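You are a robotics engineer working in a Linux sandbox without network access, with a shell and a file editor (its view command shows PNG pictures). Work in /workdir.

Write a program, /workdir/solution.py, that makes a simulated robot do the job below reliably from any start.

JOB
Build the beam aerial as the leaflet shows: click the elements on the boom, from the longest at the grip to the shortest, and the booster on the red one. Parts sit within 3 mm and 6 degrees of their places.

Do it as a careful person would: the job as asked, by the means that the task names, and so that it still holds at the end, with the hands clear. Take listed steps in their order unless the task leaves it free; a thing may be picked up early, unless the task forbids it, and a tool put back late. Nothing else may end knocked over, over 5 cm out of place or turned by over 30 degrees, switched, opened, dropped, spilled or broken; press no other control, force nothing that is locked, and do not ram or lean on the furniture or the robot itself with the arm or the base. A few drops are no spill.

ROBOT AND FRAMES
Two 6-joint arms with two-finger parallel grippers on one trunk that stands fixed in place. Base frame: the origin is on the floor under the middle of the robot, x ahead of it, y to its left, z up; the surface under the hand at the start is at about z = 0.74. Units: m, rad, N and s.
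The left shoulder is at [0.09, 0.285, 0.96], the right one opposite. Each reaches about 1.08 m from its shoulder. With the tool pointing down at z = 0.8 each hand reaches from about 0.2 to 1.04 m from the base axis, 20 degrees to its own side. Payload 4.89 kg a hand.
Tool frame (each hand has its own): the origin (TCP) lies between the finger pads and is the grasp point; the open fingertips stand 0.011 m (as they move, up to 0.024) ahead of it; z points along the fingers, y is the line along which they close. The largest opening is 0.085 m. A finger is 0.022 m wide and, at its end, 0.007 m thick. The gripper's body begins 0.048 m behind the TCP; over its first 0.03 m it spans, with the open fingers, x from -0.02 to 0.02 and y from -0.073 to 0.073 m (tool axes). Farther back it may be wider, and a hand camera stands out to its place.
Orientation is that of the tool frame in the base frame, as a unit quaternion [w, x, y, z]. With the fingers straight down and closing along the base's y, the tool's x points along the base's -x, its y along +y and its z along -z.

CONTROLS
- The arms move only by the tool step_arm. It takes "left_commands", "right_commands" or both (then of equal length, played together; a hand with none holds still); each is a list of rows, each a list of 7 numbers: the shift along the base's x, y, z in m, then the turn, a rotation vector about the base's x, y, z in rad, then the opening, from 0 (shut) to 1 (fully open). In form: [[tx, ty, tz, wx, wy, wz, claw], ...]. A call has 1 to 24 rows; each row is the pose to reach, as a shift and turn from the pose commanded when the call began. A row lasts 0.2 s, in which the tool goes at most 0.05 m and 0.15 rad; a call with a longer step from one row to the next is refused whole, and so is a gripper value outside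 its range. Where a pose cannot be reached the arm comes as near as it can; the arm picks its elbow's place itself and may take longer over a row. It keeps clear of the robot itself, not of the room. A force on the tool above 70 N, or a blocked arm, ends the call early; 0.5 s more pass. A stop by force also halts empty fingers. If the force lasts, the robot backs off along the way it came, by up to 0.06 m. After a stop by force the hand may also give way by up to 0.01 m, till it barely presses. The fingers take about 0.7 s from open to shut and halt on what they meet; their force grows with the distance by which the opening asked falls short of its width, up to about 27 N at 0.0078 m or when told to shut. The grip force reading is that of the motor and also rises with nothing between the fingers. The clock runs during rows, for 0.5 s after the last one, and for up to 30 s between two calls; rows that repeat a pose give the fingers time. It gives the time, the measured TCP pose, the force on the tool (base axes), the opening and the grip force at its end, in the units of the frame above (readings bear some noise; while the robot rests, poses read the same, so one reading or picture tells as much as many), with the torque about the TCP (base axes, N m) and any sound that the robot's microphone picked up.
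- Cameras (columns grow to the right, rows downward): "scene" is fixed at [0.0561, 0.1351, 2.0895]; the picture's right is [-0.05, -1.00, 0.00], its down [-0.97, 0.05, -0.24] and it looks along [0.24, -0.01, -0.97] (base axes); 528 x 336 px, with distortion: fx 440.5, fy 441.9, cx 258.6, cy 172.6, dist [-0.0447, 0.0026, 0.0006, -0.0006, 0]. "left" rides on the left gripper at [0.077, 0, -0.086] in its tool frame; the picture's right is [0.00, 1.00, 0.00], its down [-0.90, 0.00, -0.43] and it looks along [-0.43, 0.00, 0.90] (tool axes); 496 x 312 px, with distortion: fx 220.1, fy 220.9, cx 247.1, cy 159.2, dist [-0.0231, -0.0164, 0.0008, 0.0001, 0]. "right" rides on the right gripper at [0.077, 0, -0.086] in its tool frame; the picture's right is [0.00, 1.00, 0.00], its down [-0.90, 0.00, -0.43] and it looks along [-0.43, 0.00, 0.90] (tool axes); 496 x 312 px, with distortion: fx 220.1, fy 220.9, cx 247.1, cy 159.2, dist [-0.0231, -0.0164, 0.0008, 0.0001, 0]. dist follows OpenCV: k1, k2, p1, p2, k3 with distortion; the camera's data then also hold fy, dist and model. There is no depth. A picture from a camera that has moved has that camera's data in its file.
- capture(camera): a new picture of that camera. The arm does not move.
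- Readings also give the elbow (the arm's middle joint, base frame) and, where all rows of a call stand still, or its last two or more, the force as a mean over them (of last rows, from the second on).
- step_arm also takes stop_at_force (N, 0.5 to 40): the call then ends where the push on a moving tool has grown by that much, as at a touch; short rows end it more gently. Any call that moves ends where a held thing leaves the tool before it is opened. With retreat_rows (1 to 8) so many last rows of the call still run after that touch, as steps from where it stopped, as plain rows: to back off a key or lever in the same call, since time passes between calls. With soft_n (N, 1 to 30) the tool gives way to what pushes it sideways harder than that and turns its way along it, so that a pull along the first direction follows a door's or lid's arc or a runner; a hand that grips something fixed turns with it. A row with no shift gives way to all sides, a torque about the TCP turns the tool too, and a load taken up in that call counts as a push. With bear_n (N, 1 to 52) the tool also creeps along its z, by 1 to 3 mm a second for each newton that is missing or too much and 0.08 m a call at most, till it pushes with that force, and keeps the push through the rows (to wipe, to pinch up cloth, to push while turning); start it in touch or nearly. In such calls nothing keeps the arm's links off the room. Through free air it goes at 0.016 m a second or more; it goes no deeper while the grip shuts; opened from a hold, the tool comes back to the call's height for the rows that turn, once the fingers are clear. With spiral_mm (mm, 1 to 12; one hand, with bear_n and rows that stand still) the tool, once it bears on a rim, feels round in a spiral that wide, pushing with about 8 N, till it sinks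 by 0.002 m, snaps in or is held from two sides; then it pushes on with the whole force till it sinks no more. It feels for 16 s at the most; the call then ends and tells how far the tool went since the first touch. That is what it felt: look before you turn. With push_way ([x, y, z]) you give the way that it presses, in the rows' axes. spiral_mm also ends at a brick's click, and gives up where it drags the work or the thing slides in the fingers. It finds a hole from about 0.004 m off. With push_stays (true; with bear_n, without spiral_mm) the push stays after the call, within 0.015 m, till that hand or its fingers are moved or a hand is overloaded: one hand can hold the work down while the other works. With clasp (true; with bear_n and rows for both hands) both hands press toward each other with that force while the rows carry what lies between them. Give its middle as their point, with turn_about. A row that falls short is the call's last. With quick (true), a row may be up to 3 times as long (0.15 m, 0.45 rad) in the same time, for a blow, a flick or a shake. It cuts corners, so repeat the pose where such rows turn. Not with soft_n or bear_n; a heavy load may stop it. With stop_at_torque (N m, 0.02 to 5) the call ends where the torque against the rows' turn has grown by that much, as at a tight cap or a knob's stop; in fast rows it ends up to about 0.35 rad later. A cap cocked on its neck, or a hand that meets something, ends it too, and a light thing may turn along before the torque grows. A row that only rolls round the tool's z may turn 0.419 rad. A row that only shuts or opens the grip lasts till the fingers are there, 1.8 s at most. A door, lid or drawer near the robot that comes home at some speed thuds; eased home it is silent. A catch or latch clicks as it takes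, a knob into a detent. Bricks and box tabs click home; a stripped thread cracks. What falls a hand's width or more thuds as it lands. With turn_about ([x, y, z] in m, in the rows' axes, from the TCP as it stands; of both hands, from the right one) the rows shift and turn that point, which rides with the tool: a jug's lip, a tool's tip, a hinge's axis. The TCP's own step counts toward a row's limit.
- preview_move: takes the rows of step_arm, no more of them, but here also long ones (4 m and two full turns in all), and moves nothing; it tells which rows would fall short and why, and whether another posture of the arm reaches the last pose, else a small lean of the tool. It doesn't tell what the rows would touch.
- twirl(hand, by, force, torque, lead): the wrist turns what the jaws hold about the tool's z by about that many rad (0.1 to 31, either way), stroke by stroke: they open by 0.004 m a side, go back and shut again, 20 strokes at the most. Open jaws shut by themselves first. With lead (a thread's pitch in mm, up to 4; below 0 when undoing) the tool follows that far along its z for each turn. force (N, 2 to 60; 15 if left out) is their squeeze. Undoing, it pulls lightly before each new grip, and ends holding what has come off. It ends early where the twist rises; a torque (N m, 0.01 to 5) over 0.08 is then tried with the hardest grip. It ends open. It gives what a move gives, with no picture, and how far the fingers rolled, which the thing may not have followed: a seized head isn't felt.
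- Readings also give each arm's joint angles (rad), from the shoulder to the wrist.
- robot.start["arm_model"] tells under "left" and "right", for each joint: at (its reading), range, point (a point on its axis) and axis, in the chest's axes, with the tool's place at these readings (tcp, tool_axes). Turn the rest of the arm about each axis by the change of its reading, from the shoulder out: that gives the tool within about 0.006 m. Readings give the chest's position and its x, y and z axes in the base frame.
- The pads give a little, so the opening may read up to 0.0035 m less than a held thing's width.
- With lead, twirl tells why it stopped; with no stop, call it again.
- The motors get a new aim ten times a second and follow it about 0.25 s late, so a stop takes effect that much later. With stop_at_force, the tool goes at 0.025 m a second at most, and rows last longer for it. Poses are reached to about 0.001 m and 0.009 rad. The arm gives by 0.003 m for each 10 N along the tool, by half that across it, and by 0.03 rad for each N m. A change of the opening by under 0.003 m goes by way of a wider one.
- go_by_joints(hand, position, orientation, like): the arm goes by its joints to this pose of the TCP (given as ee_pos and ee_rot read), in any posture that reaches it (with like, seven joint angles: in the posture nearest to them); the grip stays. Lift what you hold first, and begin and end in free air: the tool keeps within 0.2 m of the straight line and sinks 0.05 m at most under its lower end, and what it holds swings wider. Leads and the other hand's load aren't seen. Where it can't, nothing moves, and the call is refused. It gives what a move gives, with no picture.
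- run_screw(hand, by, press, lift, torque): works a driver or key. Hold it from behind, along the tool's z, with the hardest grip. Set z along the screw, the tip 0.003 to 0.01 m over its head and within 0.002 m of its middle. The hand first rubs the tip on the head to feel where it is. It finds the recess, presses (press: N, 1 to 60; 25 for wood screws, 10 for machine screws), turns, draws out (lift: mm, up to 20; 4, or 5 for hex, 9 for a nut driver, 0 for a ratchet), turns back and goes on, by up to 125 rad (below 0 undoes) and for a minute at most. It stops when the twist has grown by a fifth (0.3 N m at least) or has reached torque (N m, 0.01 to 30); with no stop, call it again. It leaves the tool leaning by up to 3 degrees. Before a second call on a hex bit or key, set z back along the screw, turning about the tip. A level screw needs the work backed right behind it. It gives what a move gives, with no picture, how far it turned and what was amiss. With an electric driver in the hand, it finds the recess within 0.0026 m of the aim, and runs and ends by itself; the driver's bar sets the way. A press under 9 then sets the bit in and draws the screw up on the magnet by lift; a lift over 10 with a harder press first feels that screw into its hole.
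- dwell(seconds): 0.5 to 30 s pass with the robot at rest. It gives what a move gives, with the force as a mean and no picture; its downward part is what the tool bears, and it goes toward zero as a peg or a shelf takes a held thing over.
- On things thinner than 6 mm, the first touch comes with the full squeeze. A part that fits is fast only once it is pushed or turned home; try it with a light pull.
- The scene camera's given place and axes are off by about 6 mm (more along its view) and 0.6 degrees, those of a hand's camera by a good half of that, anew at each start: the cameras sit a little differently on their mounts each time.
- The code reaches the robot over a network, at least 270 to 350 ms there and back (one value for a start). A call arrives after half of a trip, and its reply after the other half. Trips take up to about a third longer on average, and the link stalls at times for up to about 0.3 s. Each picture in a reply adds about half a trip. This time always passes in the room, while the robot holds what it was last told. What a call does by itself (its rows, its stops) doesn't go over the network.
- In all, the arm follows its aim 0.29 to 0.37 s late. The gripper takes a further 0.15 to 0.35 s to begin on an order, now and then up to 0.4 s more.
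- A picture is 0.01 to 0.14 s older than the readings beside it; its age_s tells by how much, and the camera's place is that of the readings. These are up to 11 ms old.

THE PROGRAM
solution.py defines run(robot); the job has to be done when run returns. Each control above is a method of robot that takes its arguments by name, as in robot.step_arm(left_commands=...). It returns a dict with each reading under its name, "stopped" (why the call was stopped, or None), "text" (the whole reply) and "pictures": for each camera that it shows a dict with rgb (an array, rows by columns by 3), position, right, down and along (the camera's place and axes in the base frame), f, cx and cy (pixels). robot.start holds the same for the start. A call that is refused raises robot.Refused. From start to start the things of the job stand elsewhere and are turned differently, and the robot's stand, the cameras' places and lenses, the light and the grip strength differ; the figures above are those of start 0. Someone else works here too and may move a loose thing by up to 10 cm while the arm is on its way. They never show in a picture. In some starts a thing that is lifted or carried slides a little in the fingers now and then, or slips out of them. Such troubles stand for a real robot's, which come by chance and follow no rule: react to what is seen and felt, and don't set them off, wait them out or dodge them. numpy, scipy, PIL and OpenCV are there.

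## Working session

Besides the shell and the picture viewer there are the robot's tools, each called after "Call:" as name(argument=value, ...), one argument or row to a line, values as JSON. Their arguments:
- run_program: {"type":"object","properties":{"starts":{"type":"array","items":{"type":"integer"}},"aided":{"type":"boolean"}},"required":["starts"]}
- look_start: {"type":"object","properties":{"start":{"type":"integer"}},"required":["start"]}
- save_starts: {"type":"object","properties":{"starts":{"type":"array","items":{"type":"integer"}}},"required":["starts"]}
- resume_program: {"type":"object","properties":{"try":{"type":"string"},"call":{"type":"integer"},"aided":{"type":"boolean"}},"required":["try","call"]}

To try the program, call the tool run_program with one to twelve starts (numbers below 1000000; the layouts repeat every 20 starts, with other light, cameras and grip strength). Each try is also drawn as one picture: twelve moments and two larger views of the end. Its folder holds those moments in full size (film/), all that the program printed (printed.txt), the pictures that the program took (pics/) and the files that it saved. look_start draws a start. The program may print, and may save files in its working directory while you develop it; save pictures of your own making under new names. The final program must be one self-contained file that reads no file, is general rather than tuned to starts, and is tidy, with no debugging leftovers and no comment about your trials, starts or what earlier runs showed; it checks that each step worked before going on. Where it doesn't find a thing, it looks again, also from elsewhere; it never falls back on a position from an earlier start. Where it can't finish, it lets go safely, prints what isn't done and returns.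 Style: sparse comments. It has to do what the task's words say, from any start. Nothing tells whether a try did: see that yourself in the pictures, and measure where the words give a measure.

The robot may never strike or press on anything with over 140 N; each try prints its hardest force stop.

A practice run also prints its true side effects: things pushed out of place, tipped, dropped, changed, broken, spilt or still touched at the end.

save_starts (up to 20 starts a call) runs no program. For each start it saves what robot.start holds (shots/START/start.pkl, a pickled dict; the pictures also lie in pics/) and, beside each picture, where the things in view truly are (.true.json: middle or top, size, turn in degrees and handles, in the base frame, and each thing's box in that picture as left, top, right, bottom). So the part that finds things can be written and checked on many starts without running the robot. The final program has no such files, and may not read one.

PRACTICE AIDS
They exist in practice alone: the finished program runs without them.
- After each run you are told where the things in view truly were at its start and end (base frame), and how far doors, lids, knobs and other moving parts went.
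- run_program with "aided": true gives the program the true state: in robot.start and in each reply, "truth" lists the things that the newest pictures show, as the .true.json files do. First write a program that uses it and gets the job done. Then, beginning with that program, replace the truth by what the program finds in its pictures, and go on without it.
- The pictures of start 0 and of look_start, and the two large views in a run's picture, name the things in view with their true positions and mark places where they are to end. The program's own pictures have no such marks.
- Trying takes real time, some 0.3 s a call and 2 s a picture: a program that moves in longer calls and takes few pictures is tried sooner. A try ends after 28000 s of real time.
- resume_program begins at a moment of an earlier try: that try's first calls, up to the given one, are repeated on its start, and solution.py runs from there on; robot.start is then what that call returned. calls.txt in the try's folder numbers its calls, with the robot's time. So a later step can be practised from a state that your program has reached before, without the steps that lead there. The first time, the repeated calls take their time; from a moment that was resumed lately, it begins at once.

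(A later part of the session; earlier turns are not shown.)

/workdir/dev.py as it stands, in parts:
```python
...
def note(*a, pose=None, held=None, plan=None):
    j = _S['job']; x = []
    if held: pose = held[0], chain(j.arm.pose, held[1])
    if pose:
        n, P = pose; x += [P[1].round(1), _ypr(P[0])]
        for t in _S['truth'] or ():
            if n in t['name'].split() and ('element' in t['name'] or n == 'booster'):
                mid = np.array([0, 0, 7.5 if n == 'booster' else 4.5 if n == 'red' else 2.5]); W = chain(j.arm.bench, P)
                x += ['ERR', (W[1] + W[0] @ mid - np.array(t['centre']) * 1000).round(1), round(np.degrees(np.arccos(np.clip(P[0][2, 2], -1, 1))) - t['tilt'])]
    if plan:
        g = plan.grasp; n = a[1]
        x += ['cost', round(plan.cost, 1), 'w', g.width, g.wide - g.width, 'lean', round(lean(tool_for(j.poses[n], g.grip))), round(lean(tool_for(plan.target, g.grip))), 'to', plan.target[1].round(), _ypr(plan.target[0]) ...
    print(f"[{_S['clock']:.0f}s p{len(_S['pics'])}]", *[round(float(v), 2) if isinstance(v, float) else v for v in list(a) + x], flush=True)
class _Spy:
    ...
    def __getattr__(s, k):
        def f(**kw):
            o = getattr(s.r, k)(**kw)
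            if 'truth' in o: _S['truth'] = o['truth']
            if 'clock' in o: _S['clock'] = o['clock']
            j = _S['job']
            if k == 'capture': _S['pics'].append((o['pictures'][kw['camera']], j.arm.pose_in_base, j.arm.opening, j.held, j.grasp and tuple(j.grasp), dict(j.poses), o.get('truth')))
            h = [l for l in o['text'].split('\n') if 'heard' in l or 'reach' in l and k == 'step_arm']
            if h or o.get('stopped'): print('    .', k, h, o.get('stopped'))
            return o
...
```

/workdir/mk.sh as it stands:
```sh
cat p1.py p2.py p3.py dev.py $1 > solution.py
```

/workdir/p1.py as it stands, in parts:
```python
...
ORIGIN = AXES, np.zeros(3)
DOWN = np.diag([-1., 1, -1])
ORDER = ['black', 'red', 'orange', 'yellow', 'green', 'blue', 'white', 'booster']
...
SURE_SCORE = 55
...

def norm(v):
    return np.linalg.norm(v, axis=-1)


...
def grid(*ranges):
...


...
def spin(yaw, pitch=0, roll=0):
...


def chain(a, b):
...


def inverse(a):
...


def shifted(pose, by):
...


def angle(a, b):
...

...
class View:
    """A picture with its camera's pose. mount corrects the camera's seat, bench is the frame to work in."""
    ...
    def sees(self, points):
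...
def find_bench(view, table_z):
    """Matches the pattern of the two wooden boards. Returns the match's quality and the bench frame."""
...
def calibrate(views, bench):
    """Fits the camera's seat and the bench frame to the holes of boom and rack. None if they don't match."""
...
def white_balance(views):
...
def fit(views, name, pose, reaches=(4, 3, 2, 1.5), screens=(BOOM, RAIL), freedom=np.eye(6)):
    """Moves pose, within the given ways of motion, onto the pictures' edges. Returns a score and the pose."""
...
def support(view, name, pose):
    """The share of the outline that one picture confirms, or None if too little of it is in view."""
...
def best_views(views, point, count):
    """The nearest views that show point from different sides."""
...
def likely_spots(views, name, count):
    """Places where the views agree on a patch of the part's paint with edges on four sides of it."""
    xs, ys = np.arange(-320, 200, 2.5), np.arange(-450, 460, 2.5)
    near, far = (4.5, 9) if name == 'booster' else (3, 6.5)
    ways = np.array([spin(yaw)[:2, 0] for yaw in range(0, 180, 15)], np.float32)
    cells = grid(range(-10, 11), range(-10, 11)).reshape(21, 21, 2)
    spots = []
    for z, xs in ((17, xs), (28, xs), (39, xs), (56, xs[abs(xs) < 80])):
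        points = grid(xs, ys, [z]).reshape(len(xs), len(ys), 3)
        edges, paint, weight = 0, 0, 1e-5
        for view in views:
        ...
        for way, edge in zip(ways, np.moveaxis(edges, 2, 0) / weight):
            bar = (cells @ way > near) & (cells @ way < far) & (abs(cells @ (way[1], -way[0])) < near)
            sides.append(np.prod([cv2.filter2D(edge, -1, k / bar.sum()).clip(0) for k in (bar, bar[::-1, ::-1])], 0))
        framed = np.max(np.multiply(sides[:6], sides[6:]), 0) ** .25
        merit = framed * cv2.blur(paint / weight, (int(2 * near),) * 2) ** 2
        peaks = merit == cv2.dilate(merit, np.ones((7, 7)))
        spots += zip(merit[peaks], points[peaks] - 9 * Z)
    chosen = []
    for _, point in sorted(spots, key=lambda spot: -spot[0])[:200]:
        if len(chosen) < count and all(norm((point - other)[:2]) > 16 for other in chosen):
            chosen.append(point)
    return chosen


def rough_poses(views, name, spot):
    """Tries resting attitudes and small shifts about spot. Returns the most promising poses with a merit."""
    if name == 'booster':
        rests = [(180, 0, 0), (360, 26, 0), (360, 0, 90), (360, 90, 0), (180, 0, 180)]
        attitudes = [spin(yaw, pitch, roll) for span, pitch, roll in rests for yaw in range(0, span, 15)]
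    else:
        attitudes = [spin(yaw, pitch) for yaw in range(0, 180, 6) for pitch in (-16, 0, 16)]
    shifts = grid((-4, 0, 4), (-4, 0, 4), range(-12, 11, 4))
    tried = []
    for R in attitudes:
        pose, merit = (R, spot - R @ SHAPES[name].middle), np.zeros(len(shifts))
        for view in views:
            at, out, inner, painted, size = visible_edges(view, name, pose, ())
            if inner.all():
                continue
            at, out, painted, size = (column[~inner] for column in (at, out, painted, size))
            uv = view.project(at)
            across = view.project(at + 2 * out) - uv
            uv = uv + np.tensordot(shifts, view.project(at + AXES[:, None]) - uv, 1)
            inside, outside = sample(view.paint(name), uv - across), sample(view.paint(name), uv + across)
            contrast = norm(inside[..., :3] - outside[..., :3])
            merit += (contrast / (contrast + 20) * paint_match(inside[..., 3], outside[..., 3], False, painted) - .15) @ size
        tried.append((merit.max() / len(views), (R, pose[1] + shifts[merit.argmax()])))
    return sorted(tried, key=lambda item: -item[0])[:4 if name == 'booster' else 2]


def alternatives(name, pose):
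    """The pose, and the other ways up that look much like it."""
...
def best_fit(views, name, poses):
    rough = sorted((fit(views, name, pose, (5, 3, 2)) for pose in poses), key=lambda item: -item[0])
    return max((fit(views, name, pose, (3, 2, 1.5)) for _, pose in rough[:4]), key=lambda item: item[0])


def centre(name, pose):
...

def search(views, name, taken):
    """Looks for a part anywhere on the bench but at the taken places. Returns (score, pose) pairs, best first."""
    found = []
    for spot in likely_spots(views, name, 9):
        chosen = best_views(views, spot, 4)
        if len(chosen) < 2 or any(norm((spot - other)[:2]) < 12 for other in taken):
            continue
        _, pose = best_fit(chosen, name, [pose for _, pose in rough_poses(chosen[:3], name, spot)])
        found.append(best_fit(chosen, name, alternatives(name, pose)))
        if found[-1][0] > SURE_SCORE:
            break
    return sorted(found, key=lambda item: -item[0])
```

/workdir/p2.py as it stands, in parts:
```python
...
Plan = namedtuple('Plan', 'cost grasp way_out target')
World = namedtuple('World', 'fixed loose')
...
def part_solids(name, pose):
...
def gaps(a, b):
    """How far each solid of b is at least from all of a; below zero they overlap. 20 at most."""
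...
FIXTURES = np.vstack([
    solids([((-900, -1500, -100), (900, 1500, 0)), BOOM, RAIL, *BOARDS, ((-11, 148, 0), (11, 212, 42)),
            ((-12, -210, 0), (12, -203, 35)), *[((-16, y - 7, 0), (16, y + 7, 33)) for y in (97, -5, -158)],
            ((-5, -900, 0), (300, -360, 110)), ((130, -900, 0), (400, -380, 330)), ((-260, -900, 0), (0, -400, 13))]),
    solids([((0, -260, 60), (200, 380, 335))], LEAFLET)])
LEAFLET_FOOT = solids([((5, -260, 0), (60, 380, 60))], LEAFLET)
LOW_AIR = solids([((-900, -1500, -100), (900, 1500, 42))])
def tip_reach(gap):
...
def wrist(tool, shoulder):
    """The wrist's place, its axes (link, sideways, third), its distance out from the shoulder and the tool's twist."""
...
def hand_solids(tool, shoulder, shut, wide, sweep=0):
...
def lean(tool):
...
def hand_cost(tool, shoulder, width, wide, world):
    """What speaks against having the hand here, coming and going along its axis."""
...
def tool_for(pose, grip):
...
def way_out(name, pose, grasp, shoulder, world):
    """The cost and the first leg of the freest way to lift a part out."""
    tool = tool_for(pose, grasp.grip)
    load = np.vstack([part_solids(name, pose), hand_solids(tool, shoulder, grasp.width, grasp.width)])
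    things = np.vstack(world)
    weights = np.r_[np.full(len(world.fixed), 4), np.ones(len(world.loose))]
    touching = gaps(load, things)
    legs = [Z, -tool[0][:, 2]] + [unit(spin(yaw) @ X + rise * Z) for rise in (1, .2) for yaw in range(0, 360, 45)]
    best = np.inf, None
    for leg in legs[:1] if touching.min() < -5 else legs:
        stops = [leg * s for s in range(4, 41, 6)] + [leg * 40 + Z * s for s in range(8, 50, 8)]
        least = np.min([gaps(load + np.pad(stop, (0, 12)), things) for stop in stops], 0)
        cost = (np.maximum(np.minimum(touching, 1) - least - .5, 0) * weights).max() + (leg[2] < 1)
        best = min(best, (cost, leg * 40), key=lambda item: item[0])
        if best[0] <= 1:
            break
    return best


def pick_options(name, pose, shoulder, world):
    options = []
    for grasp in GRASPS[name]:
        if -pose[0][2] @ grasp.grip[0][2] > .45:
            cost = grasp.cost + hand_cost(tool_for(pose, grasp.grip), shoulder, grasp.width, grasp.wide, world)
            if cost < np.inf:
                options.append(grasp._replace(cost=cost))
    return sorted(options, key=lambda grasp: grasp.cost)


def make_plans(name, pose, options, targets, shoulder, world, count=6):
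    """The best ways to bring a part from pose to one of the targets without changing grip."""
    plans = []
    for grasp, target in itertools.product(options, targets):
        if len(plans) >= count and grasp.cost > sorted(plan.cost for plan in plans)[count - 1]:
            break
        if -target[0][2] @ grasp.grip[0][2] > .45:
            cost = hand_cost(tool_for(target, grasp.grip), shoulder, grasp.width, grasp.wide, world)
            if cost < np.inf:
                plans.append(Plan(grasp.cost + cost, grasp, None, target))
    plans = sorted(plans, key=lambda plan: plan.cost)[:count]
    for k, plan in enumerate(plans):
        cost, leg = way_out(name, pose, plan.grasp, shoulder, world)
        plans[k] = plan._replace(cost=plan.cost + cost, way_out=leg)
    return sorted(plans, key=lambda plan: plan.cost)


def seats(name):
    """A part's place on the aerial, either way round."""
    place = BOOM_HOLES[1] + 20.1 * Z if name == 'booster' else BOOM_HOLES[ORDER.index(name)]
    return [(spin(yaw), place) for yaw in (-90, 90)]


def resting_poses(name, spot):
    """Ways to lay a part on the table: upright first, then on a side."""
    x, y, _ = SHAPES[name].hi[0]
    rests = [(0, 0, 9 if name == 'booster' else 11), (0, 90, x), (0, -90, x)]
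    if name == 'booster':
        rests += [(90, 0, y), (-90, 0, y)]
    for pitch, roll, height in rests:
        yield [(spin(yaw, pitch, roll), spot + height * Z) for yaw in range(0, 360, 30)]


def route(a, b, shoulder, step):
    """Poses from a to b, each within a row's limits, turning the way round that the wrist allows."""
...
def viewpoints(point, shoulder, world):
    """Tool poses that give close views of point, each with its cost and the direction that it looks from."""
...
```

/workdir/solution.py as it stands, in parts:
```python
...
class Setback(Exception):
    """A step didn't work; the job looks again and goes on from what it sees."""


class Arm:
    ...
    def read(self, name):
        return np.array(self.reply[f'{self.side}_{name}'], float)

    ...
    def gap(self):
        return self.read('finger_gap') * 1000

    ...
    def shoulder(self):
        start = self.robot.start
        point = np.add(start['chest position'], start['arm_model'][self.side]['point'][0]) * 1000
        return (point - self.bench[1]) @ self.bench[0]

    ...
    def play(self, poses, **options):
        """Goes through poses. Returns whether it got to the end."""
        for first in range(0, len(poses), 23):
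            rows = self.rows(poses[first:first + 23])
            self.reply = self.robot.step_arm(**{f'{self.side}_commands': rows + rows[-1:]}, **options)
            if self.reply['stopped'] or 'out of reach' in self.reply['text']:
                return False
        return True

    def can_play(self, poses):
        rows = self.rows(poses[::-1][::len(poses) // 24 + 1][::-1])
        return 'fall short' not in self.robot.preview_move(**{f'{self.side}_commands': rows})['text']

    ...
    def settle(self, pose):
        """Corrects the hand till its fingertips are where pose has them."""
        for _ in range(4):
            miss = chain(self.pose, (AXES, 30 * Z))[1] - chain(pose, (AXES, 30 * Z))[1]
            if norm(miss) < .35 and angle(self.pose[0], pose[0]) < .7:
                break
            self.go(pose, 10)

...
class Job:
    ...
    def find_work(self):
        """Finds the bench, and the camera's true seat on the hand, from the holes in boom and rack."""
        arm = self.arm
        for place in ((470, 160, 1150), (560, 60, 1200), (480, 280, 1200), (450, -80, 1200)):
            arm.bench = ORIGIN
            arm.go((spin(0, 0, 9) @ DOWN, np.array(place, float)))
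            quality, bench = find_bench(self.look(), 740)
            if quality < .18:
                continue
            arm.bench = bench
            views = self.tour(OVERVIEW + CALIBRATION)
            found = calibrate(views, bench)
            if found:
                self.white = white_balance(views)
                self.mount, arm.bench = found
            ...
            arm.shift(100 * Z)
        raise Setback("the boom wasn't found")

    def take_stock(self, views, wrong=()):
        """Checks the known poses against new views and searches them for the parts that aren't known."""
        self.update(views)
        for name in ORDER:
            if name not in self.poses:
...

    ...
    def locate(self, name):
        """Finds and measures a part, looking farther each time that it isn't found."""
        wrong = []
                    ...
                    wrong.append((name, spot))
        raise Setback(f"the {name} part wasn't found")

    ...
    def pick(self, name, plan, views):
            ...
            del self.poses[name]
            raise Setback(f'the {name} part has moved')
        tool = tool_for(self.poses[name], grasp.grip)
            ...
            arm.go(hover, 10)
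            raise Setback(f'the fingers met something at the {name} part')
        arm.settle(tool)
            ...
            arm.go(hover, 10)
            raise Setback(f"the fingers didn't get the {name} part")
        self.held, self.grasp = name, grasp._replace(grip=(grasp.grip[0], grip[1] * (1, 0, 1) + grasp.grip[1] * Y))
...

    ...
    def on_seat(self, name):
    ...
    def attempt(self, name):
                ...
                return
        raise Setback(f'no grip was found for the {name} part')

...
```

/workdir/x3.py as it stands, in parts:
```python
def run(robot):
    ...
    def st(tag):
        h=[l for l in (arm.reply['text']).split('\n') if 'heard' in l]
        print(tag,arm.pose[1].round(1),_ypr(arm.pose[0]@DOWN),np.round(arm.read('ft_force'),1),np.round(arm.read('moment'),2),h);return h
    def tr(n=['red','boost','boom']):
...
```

```bash
cd /workdir
python3 - <<'E'
import re
s=open('p2.py').read()
old=s[s.index('def make_plans'):s.index('def seats')]
new='''def make_plans(name, pose, options, targets, shoulder, world, count=8):
    """The best ways to bring a part from pose to one of the targets without changing grip, one for each slant."""
    plans = {}
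    for grasp, (k, target) in itertools.product(options, enumerate(targets)):
        if len(plans) >= count and grasp.cost > sorted(plan.cost for plan in plans.values())[count - 1]:
            break
        key = k, grasp.grip[0].tobytes()
        to_beat = plans[key].cost if key in plans else np.inf
        if -target[0][2] @ grasp.grip[0][2] > .45 and grasp.cost < to_beat:
            cost = grasp.cost + hand_cost(tool_for(target, grasp.grip), shoulder, grasp.width, grasp.wide, world)
            if cost < to_beat:
                plans[key] = Plan(cost, grasp, None, target)
    plans = sorted(plans.values(), key=lambda plan: plan.cost)[:count]
    for k, plan in enumerate(plans if pose else ()):
        cost, leg = way_out(name, pose, plan.grasp, shoulder, world)
        plans[k] = plan._replace(cost=plan.cost + cost, way_out=leg)
    return sorted(plans, key=lambda plan: plan.cost)


'''
s=s.replace(old,new)
s=s.replace('''def resting_poses(name, spot):''','''def on_seat(name, pose, slack=1):
    return any(norm(pose[1] - p) < 2.5 * slack and angle(pose[0], R) < 5 * slack for R, p in seats(name))


def resting_poses(name, spot):''')
open('p2.py','w').write(s)

s=open('p1.py').read()
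s=s.replace("xs, ys = np.arange(-320, 200, 2.5), np.arange(-450, 460, 2.5)","xs, ys = np.arange(-320, 120, 2.5), np.arange(-450, 460, 2.5)")
old=s[s.index('def search'):]
new='''def fit_at(views, name, spot):
    _, pose = best_fit(views, name, [pose for _, pose in rough_poses(views[:3], name, spot)])
    return best_fit(views, name, alternatives(name, pose))


def search(views, name, taken):
    """Looks for a part anywhere on the bench but at the taken places. Returns the best score and pose."""
    best = 0, None
    for spot in likely_spots(views, name, 9):
        chosen = best_views(views, spot, 4)
        if best[0] < SURE_SCORE and len(chosen) > 1 and all(norm((spot - other)[:2]) > 12 for other in taken):
            best = max(best, fit_at(chosen, name, spot), key=first)
    return best
'''
s=s.replace(old,new)
s=s.replace('''def norm(v):''','''def first(items):
    return items[0]


def norm(v):''')
s=s.replace("sorted(spots, key=lambda spot: -spot[0])","sorted(spots, key=first, reverse=True)").replace("sorted(tried, key=lambda item: -item[0])","sorted(tried, key=first, reverse=True)")
s=s.replace("for pose in poses), key=lambda item: -item[0])","for pose in poses), key=first, reverse=True)").replace("key=lambda item: item[0]","key=first")
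open('p1.py','w').write(s)
s=open('p2.py').read().replace("key=lambda item: item[0]","key=first").replace("key=lambda plan: plan.cost","key=first").replace("key=lambda grasp: grasp.cost","key=first");open('p2.py','w').write(s)
E
cat > p3.py <<'E'


# ---------------------------------------------------------------- the arm

class Setback(Exception):
    """A step didn't work; the job looks again and goes on from what it sees."""


class Arm:
    def __init__(self, robot, side):
        self.robot, self.side, self.reply = robot, side, robot.start
        self.bench = ORIGIN
        self.opening = 85
        self.clicks = 0

    def call(self, control, **arguments):
        """Keeps count of the fast joints: one that takes is heard to snap, one that gives to pop."""
        reply = getattr(self.robot, control)(**arguments)
        heard = ' '.join(line for line in reply['text'].splitlines() if line.startswith('heard'))
        self.clicks += heard.count('snap') - heard.count('pop')
        return reply

    def read(self, name):
        return np.array(self.reply[f'{self.side}_{name}'], float)

    @property
    def pose_in_base(self):
        return Rotation.from_quat(np.roll(self.read('ee_rot'), -1)).as_matrix(), self.read('ee_pos') * 1000

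    @property
    def pose(self):
        return chain(inverse(self.bench), self.pose_in_base)

    @property
    def gap(self):
        return self.read('finger_gap') * 1000

    @property
    def shoulder(self):
        start = self.robot.start
        point = np.add(start['chest position'], start['arm_model'][self.side]['point'][0]) * 1000
        return (point - self.bench[1]) @ self.bench[0]

    def rows(self, poses):
        (R, p), to_base = self.pose, self.bench[0]
        return [[*(to_base @ (pose[1] - p) / 1000), *(to_base @ Rotation.from_matrix(pose[0] @ R.T).as_rotvec()),
                 self.opening / 85] for pose in poses]

    def play(self, poses, **options):
        """Goes through poses. Returns whether it got to the end."""
        for begin in range(0, len(poses), 23):
            rows = self.rows(poses[begin:begin + 23])
            self.reply = self.call('step_arm', **{f'{self.side}_commands': rows + rows[-1:]}, **options)
            if self.reply['stopped'] or 'out of reach' in self.reply['text']:
                return False
        return True

    def can_play(self, poses):
        rows = self.rows(poses[::-1][::len(poses) // 24 + 1][::-1])
        try:
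            return 'fall short' not in self.call('preview_move', **{f'{self.side}_commands': rows})['text']
        except self.robot.Refused:
            return False

    def go(self, pose, step=40, **options):
        return self.play(route(self.pose, pose, self.shoulder, step), **options)

    def shift(self, by, step=15, **options):
        return self.go(shifted(self.pose, by), step, **options)

    def settle(self, pose):
        """Corrects the hand till its fingertips are where pose has them."""
        for _ in range(4):
            miss = chain(self.pose, (AXES, 30 * Z))[1] - chain(pose, (AXES, 30 * Z))[1]
            if norm(miss) < .35 and angle(self.pose[0], pose[0]) < .7:
                break
            self.go(pose, 10)

    def grip(self, opening):
        self.opening = min(opening, 85)
        self.play([self.pose] * 4)

    def push(self, force, floor):
        """Pushes down in small steps till something clicks, the force is reached or the TCP is as low as floor."""
        before = self.clicks
        for _ in range(60):
            if self.clicks > before or self.read('ft_force')[2] > force or self.pose[1][2] < floor:
                break
            self.shift(-.6 * Z)


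# ---------------------------------------------------------------- the job

# x, y, z of the TCP and the tool's heading, pitch and roll.
OVERVIEW = [(-120, 150, 190, 0, 12, 0), (-190, 140, 190, 0, 12, 0), (-120, -20, 190, 0, 12, 0),
            (-190, -160, 190, 0, 12, 0), (-120, -190, 190, 0, 12, 0)]
CALIBRATION = [(-120, -120, 120, 75, 0, 0), (10, -70, 130, 0, 0, -25), (-40, 0, 120, 0, -20, 0),
               (10, 50, 130, 0, 0, 25), (-100, 100, 120, -75, 0, 0)]
OUTSKIRTS = [(-170, -300, 170, 0, 12, 0), (-90, -330, 170, -30, 0, 0), (30, -170, 180, 0, -12, 0),
             (40, -10, 180, 0, -12, 0), (30, 150, 180, 0, -12, 0), (-40, 290, 170, 30, 0, 0), (-130, 300, 190, 0, 15, 0)]
ALONG_BOOM = [(-20, y, 135, 0, pitch, 0) for y, pitch in zip(range(-200, 151, 50), (-15, 10) * 4)]
PARKING = np.vstack([grid((-85, -235), range(-260, 221, 40), [0]), grid((-190, -140, -90), (240, 290), [0])])
CARRY_HEIGHT = 85
GOOD_PLAN = 14
ATTEMPTS = 10


class Job:
    def __init__(self, robot):
        self.arm = Arm(robot, 'left')
        self.mount, self.white = np.zeros(6), 1
        self.poses = {}
        self.seated = []
        self.held = self.grasp = None

    def world(self, *without):
        parts = {name: part_solids(name, pose) for name, pose in self.poses.items() if name not in without}
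        return World(np.vstack([FIXTURES] + [parts[name] for name in parts if name in self.seated]),
                     np.vstack([LEAFLET_FOOT] + [parts[name] for name in parts if name not in self.seated]))

    # ------------------------------------------------------------ getting about

    def find_path(self, start, goal, name, grasp, lead=(), tail=()):
        """Poses that lead from start to goal through free air, with the named part in the hand, or None."""
        arm, things = self.arm, np.vstack([*self.world(name), LOW_AIR])
        openings = [grasp.width] * 2 if name else sorted((arm.gap, arm.opening))

        def room(tool):
            load = [part_solids(name, chain(tool, grasp.grip))] if name else []
            return gaps(np.vstack([hand_solids(tool, arm.shoulder, *openings), *load]), things)

        needed = np.minimum(np.minimum(room(start), room(goal)) - 1.5, 8)
        for detour, rise in itertools.product((False, True), (0, 20, 45, 80)):
            top = max(start[1][2], goal[1][2]) + rise
            stops = [shifted(end, (top - end[1][2]) * Z) for end in (start, goal) if rise]
            if detour:
                stops.insert(len(stops) // 2, (DOWN, np.array([-70, np.clip(goal[1][1], -150, 100), top])))
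            stops = [start, *stops, goal]
            path = [pose for a, b in zip(stops, stops[1:]) for pose in route(a, b, arm.shoulder, 35)]
            if all((room(pose) > needed).all() for pose in path) and arm.can_play([*lead, *path, *tail]):
                return path
        return None

    def follow(self, path):
        if not self.arm.play(path):
            raise Setback(f'the arm was held up on its way: {self.arm.reply["stopped"]}')

    def travel(self, goal, then=None):
        """Returns False, without moving, where there is no way to goal and on from there."""
        path = self.find_path(self.arm.pose, goal, self.held, self.grasp, tail=[then] if then else [])
        if path:
            self.follow(path)
        return path is not None

    def back_off(self):
        arm = self.arm
        arm.shift(-40 * arm.pose[0][:, 2], 8)
        arm.shift(max(CARRY_HEIGHT + 15 - arm.pose[1][2], 1) * Z)

    # ------------------------------------------------------------ looking

    def look(self):
        picture = self.arm.call('capture', camera='left')['pictures']['left']
        return View(picture, self.mount, self.arm.bench, self.white, self.arm.opening > 80)

    def tour(self, stops):
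        self.arm.opening = 85
        return [self.look() for x, y, z, heading, pitch, roll in stops
                if self.travel((spin(heading, roll, pitch) @ DOWN, np.array([x, y, z], float)))]

    def find_work(self):
        """Finds the bench, and the camera's true seat on the hand, from the holes in boom and rack."""
        arm = self.arm
        for place in ((470, 160, 1150), (560, 60, 1200), (480, 280, 1200), (450, -80, 1200)):
            arm.bench = ORIGIN
            arm.go((spin(0, 0, 9) @ DOWN, np.array(place, float)))
            quality, bench = find_bench(self.look(), 740)
            if quality < .18:
                continue
            arm.bench = bench
            views = self.tour(OVERVIEW + CALIBRATION)
            found = calibrate(views, bench)
            if found:
                self.white = white_balance(views)
                self.mount, arm.bench = found
                return [View(view.picture, self.mount, arm.bench, self.white) for view in views]
            arm.shift(100 * Z)
        raise Setback("the boom wasn't found")

    def taken_spots(self, name):
        return [centre(other, pose) for other, pose in self.poses.items()
                if other != name and {name, other} != {'red', 'booster'}]

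    def take_stock(self, views, wrong=()):
        """Checks the known poses against new views and searches them for the parts that aren't known."""
        self.forget_moved(views)
        for name in ORDER:
            if name not in self.poses:
                score, pose = search(views, name, self.taken_spots(name) + [at for owner, at in wrong if owner == name])
                note('search', name, round(score), pose=pose and (name, pose))
                if score > 20:
                    self.poses[name] = pose

    def forget_moved(self, views, but=None):
        for name in [name for name in self.poses if name != but and name not in self.seated]:
            chosen = best_views(views, centre(name, self.poses[name]), 3)
            shares = [share for share in (support(view, name, self.poses[name]) for view in chosen) if share is not None]
            if len(shares) > 1 and max(shares) < .17:
                note('gone', name, np.round(shares, 2))
                del self.poses[name]

    def close_views(self, name, count):
        self.arm.opening = 85
        options = viewpoints(centre(name, self.poses[name]), self.arm.shoulder, self.world())
        views, used = [], [Z]

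        def cost(option):
            turning = angle(option[2][0], self.arm.pose[0]) / 600
            return option[0] + turning - 2 * min(norm(option[1] - other) for other in used)

        for _ in range(count + 8):
            if options and len(views) < count:
                options.sort(key=cost)
                _, way, tool = options.pop(0)
                if self.travel(tool):
                    views.append(self.look())
                    used.append(way)
        return views

    def inspect(self, name):
        """Measures a part from close by. Returns whether it was there; if it is seen elsewhere, notes that."""
        views = self.close_views(name, 3)
        guess = self.poses.pop(name)
        if len(views) < 2:
            return False
        self.forget_moved(views)
        score, pose = fit(views, name, guess, (5, 4, 3, 2, 1.5))
        if score < 35 or not on_seat(name, pose):
            score, pose = best_fit(views, name, alternatives(name, guess))
            if score < SURE_SCORE:
                score, pose = max((score, pose), fit_at(views, name, centre(name, pose)), key=first)
            if score < SURE_SCORE:
                score, pose = max((score, pose), search(views, name, self.taken_spots(name)), key=first)
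        shares = [support(view, name, pose) or 0 for view in views]
        note('inspect', name, round(score), np.round(shares, 2), pose=(name, pose))
        if score > 35:
            self.poses[name] = pose
        return score > 35 and min(shares) > .15 and norm(centre(name, pose) - centre(name, guess)) < 25

    def locate(self, name):
        """Finds and measures a part, looking farther each time that it isn't found."""
        wrong, tours = [], 0
        for _ in range(8):
            if name not in self.poses:
                self.take_stock(self.tour(OVERVIEW + OUTSKIRTS * (tours > 0)), wrong)
                tours += 1
            if name in self.poses:
                spot = centre(name, self.poses[name])
                if self.inspect(name):
                    return
                if tours > 1 and name not in self.poses:
                    wrong.append((name, spot))
        raise Setback(f"the {name} part wasn't found")

    def review(self):
        """Looks along the aerial and strikes off the parts that aren't on their seats."""
        views = self.tour(ALONG_BOOM)
        for name in list(self.seated):
            score, pose = fit(best_views(views, seats(name)[0][1], 4), name, seats(name)[0])
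            note('review', name, round(score), pose=(name, pose))
            if score < 25 or not on_seat(name, pose):
                self.seated.remove(name)

    # ------------------------------------------------------------ handling

    def seat_plans(self, name, pose, world):
        options = pick_options(name, pose, self.arm.shoulder, world)
        return make_plans(name, pose, options, seats(name), self.arm.shoulder, world)

    def parking_plans(self, name):
        """Plans that lay a part, held or not, on a free spot from which it can be seated when its turn comes."""
        pose, shoulder, world = self.poses.get(name), self.arm.shoulder, self.world(name)
        options = pick_options(name, pose, shoulder, world) if pose else [self.grasp._replace(cost=0)]
        later = world._replace(fixed=np.vstack([world.fixed] + [part_solids(other, seats(other)[0])
                                                                for other in ORDER[:ORDER.index(name)]]))
        things = np.vstack([later.fixed[1:], *self.world()[1:]])
        here = (pose or self.arm.pose)[1]
        for spot in sorted(PARKING, key=lambda spot: norm(spot - here) + 150 * (spot[0] < -200 or spot[1] > 230)):
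            for targets in resting_poses(name, spot) if options else ():
                targets = [target for target in targets if gaps(part_solids(name, target), things).min() > 14]
                for plan in make_plans(name, pose, options, targets, shoulder, world, 3):
                    onward = plan.cost < options[0].cost + 9 and self.seat_plans(name, plan.target, later)
                    if onward and onward[0].cost < 10:
                        yield plan

    def pick(self, name, plan):
        """Grips a part and lifts it. Returns False, without moving, where the arm can't follow the whole plan."""
        arm, grasp, pose = self.arm, plan.grasp, self.poses[name]
        tool, place = tool_for(pose, grasp.grip), tool_for(plan.target, grasp.grip)
        back = -tool[0][:, 2]
        rise = max(CARRY_HEIGHT - centre(name, pose)[2] - plan.way_out[2], 1) * Z
        lifted = shifted(tool, plan.way_out + rise)
        arm.opening = grasp.wide
        there = self.find_path(arm.pose, shifted(tool, back * 40), None, None, tail=[tool])
        if not (there and self.find_path(lifted, shifted(place, 30 * Z), name, grasp, there + [tool, lifted], [place])):
            return False
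        self.follow(there)
        share = support(self.look(), name, pose)
        note('hover', share)
        if share is not None and share < .15:
            raise Setback(f'the {name} part has moved')
        clear = arm.go(shifted(tool, back * 22), 10, stop_at_force=6)
        if clear:
            arm.settle(shifted(tool, back * 22))
        if not (clear and arm.go(tool, 3, stop_at_force=6)):
            self.back_off()
            raise Setback(f'the fingers met something at the {name} part')
        arm.settle(tool)
        offset = chain(inverse(arm.pose), pose)[1] * (1, 0, 1) + grasp.grip[1] * Y
        arm.grip(0)
        if abs(arm.gap - grasp.width + .5) > 2.5:
            note('gap', arm.gap, grasp.width)
            arm.grip(grasp.wide)
            self.back_off()
            raise Setback(f"the fingers didn't get the {name} part")
        self.held, self.grasp = name, grasp._replace(grip=(grasp.grip[0], offset))
        del self.poses[name]
        note('gripped', arm.gap, grasp.width, held=self.look())
        arm.shift(plan.way_out * .4, 4)
        arm.play(route(arm.pose, shifted(tool, plan.way_out), arm.shoulder, 10)
                 + route(shifted(tool, plan.way_out), lifted, arm.shoulder, 15))
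        self.check_hold()
        return True

    def check_hold(self):
        if self.arm.gap < self.grasp.width - 4:
            name, self.held = self.held, None
            raise Setback(f'the {name} part slipped out of the fingers')

    def carry(self, target):
        """Brings the held part to hang over target. Returns False, without moving, where there is no way."""
        place = tool_for(target, self.grasp.grip)
        arrived = self.travel(shifted(place, 30 * Z), place)
        self.check_hold()
        return arrived

    def let_go(self, target):
        self.arm.grip(self.grasp.wide)
        self.poses[self.held], self.held = target, None
        self.back_off()

    def lay_down(self, target):
        if not self.carry(target):
            return False
        arm, place = self.arm, tool_for(target, self.grasp.grip)
        arm.go(shifted(place, -Z), 2, stop_at_force=3)
        arm.push(1.5, place[1][2] - 5)
        self.let_go(target)
        return True

    def put_away(self):
        """Lays the held part on a free spot or, failing that, on what is under the hand."""
        for plan in itertools.islice(self.parking_plans(self.held), 12):
            note('put away', self.held, plan=plan)
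            if self.lay_down(plan.target):
                return
        self.arm.shift(-chain(self.arm.pose, self.grasp.grip)[1][2] * Z, 3, stop_at_force=3)
        self.let_go(chain(self.arm.pose, self.grasp.grip))

    def insert(self, target):
        """Feels for the seat with the held part's pegs and presses till it clicks."""
        name, arm = self.held, self.arm
        if not self.carry(target):
            raise Setback(f'no way was found for the {name} part')
        note('over seat', held=self.look())
        place, before = tool_for(target, self.grasp.grip), arm.clicks
        # The boom lies loose, and the first hole is outside its cradle: more than a touch on the rim tips it.
        touch = 3 if name == ORDER[0] else 5
        for offset in ((0, 0),):
            aim = shifted(place, (*offset, 0))
            if arm.go(shifted(aim, 15 * Z), 4, stop_at_force=3):
                arm.settle(shifted(aim, 15 * Z))
                arm.go(shifted(aim, 1.5 * Z), 1.2, stop_at_force=touch)
            if arm.clicks <= before:
                arm.push(touch, place[1][2] - 8)
            self.check_hold()
            entered = arm.pose[1][2] < place[1][2] + 4.5
            note('touched', arm.pose[1][2] - place[1][2], arm.clicks - before, arm.read('ft_force'))
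            if entered and arm.clicks <= before:
                arm.push(10, place[1][2] - 8)
                note('pressed', arm.pose[1][2] - place[1][2], arm.clicks - before, arm.read('ft_force'))
            if entered or arm.clicks > before:
                return self.let_go(target)
            arm.go(shifted(aim, 30 * Z), 4)
        raise Setback(f"the {name} part didn't go into its seat")

    def press(self, name):
        """Presses a part home with the fingertips: an element on both rods, the booster on its top."""
        arm = self.arm
        arm.opening, height = (0, 24.2) if name == 'booster' else (48, 8.9)
        point = seats(name)[0][1] + (height + tip_reach(arm.opening)) * Z
        for yaw in sorted((-90, 90), key=lambda yaw: abs(wrist((spin(yaw) @ DOWN, point), arm.shoulder)[2])):
            tool = spin(yaw) @ DOWN, point
            if self.travel(shifted(tool, 50 * Z), tool):
                before = arm.clicks
                arm.settle(shifted(tool, 50 * Z))
                arm.go(shifted(tool, Z), 3, stop_at_force=3)
                if arm.clicks <= before:
                    arm.push(4.5 if name == ORDER[0] else 8, point[2] - 3)
                note('press', name, arm.pose[1][2] - point[2], arm.clicks - before)
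                return self.back_off()

    # ------------------------------------------------------------ the steps

    def move_aside(self, name):
        for plan in itertools.islice(self.parking_plans(name), 12):
            note('aside', name, plan=plan)
            if self.pick(name, plan):
                if not self.lay_down(plan.target):
                    self.put_away()
                return True
        return False

    def clear_way(self, name):
        """Moves aside a loose part that is in the way of the named one."""
        pose = self.poses[name]
        for other in [other for other in self.poses if other != name and other not in self.seated]:
            if norm(self.poses[other][1] - pose[1]) < 130:
                plans = self.seat_plans(name, pose, self.world(name, other))
                if plans and plans[0].cost < GOOD_PLAN - 3 and self.inspect(other) and self.move_aside(other):
                    return True
        return False

    def fetch(self, name):
        """Seats a part where there is a good grip for that; if not, first makes room or lays it down anew."""
        def seat(plans):
            for plan in plans:
                note('seat', name, plan=plan)
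                if self.pick(name, plan):
                    self.insert(plan.target)
                    return True
            return False

        plans = self.seat_plans(name, self.poses[name], self.world(name))
        good = [plan for plan in plans if plan.cost < GOOD_PLAN]
        if not (seat(good) or (not good and self.clear_way(name)) or self.move_aside(name) or seat(plans[len(good):])):
            raise Setback(f'no grip was found for the {name} part')

    def secure(self, name):
        """Presses on the part just set, and then on the others, till all have been heard to click."""
        others = sorted(self.seated, key=lambda other: norm(self.poses[other][1] - self.poses[name][1]))
        for part in [name] + others:
            if self.arm.clicks <= len(self.seated):
                self.press(part)

    def mount_part(self, name):
        pressed = False
        for _ in range(ATTEMPTS):
            try:
                self.locate(name)
                if on_seat(name, self.poses[name]) and self.arm.clicks > len(self.seated):
                    self.seated.append(name)
                    return
                pressed = on_seat(name, self.poses[name], 3) and not pressed
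                self.secure(name) if pressed else self.fetch(name)
            except Setback as setback:
                print(f'Trying again: {setback}.')
                if self.held:
                    self.put_away()
        raise Setback(f"the {name} part couldn't be fitted")

    def build(self):
        self.take_stock(self.find_work())
        for _ in range(3):
            for name in ORDER:
                if name not in self.seated:
                    self.mount_part(name)
            self.review()
            if len(self.seated) == len(ORDER):
                return


def run(robot):
    job = Job(robot)
    try:
        Arm(robot, 'right').go((DOWN, np.array([500., -450, 1120])))
        job.build()
    except (Setback, robot.Refused) as trouble:
        print(f'Stopped: {trouble}.')
        if job.held:
            job.put_away()
    job.arm.shift(100 * Z)
    missing = [name for name in ORDER if name not in job.seated]
    print(f'Not done: {", ".join(missing)}.' if missing else 'The aerial is built.')
E
python3 - <<'E'
s=open('dev.py').read()
s=s.replace("    if held: pose = held[0], chain(j.arm.pose, held[1])\n","    if held: pose = j.held, chain(j.arm.pose, j.grasp.grip)\n")
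s=s.replace("round(np.degrees(np.arccos(np.clip(P[0][2, 2], -1, 1))) - t['tilt'])]","round(np.degrees(np.arccos(np.clip(P[0][2, 2], -1, 1))) - t.get('tilt', 0))]")
s=s.replace("round(lean(tool_for(j.poses[n], g.grip)))","n in j.poses and round(lean(tool_for(j.poses[n], g.grip)))").replace("'out', plan.way_out.round()]","'out', plan.way_out is not None and plan.way_out.round()]")
s=s.replace("            if h or o.get('stopped'): print('    .', k, h, o.get('stopped'))","            if k == 'preview_move' and 'fall short' in o['text']: h.append(o['text'][:400].replace('\\n', ' '))\n            if h or o.get('stopped'): print('    .', k, h, o.get('stopped'))")
open('dev.py','w').write(s)
E
sh mk.sh; python3 -c "import solution"; cat t_plan.py | head -40
```

```text
import os;os.environ['OMP_NUM_THREADS']=os.environ['OPENBLAS_NUM_THREADS']='1'
from solution import *
import solution,pickle,time,sys
L=pickle.load(open('lab.pkl','rb'));C2=pickle.load(open('cal2.pkl','rb'))
class Rb: start=pickle.load(open('shots/0/start.pkl','rb'))
def job(s):
    j=Job(Rb);j.arm.bench=C2[s][1];j.poses={n:chain(inverse(j.arm.bench),L[s][n]) for n in ORDER};o=[];t=time.time()
    for n in ORDER:
        P=j.seat_plans(n,j.poses[n],j.world(n))
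        f=lambda p:f"{p.cost:.1f} w{p.grasp.width:.0f} {lean(tool_for(j.poses[n],p.grasp.grip)):.0f}/{lean(tool_for(p.target,p.grasp.grip)):.0f}"
        x=f(P[0]) if P else '-'
        if not P or P[0].cost>GOOD_PLAN:
            p=next(j.aside_plans(n),None);x+=' ASIDE '+(f(p)+str(p.target[1].round()) if p else 'none')
        if not P or P[0].cost>2.5: o.append(f'{n[:3]} {x}')
        j.poses[n]=seats(n)[0];j.seated.append(n)
    print(s,' | '.join(o),round(time.time()-t),flush=True)
if __name__=='__main__':
    from multiprocessing import Pool
    Pool(2).map(job,sorted(L),1)
```

```bash
cd /workdir && python3 - <<'E'
s=open('p3.py').read()
s=s.replace('''                self.press(part)

''','''                self.press(part)
        if self.arm.clicks <= len(self.seated):
            self.review()

''')
old=s[s.index("        for _ in range(3):\n            for name in ORDER:"):s.index("def run(robot)")]
s=s.replace(old,'''        for _ in range(2 * len(ORDER)):
            if self.missing():
                self.mount_part(self.missing()[0])
            if not self.missing():
                self.review()
            if not self.missing():
                return

    def missing(self):
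        return [name for name in ORDER if name not in self.seated]


''')
s=s.replace('''    missing = [name for name in ORDER if name not in job.seated]
    print(f'Not done: {", ".join(missing)}.' if missing else 'The aerial is built.')''','''    print(f'Not done: {", ".join(job.missing())}.' if job.missing() else 'The aerial is built.')''')
open('p3.py','w').write(s)
E
sh mk.sh; python3 -c "import solution"
```

```text
(no output)
```

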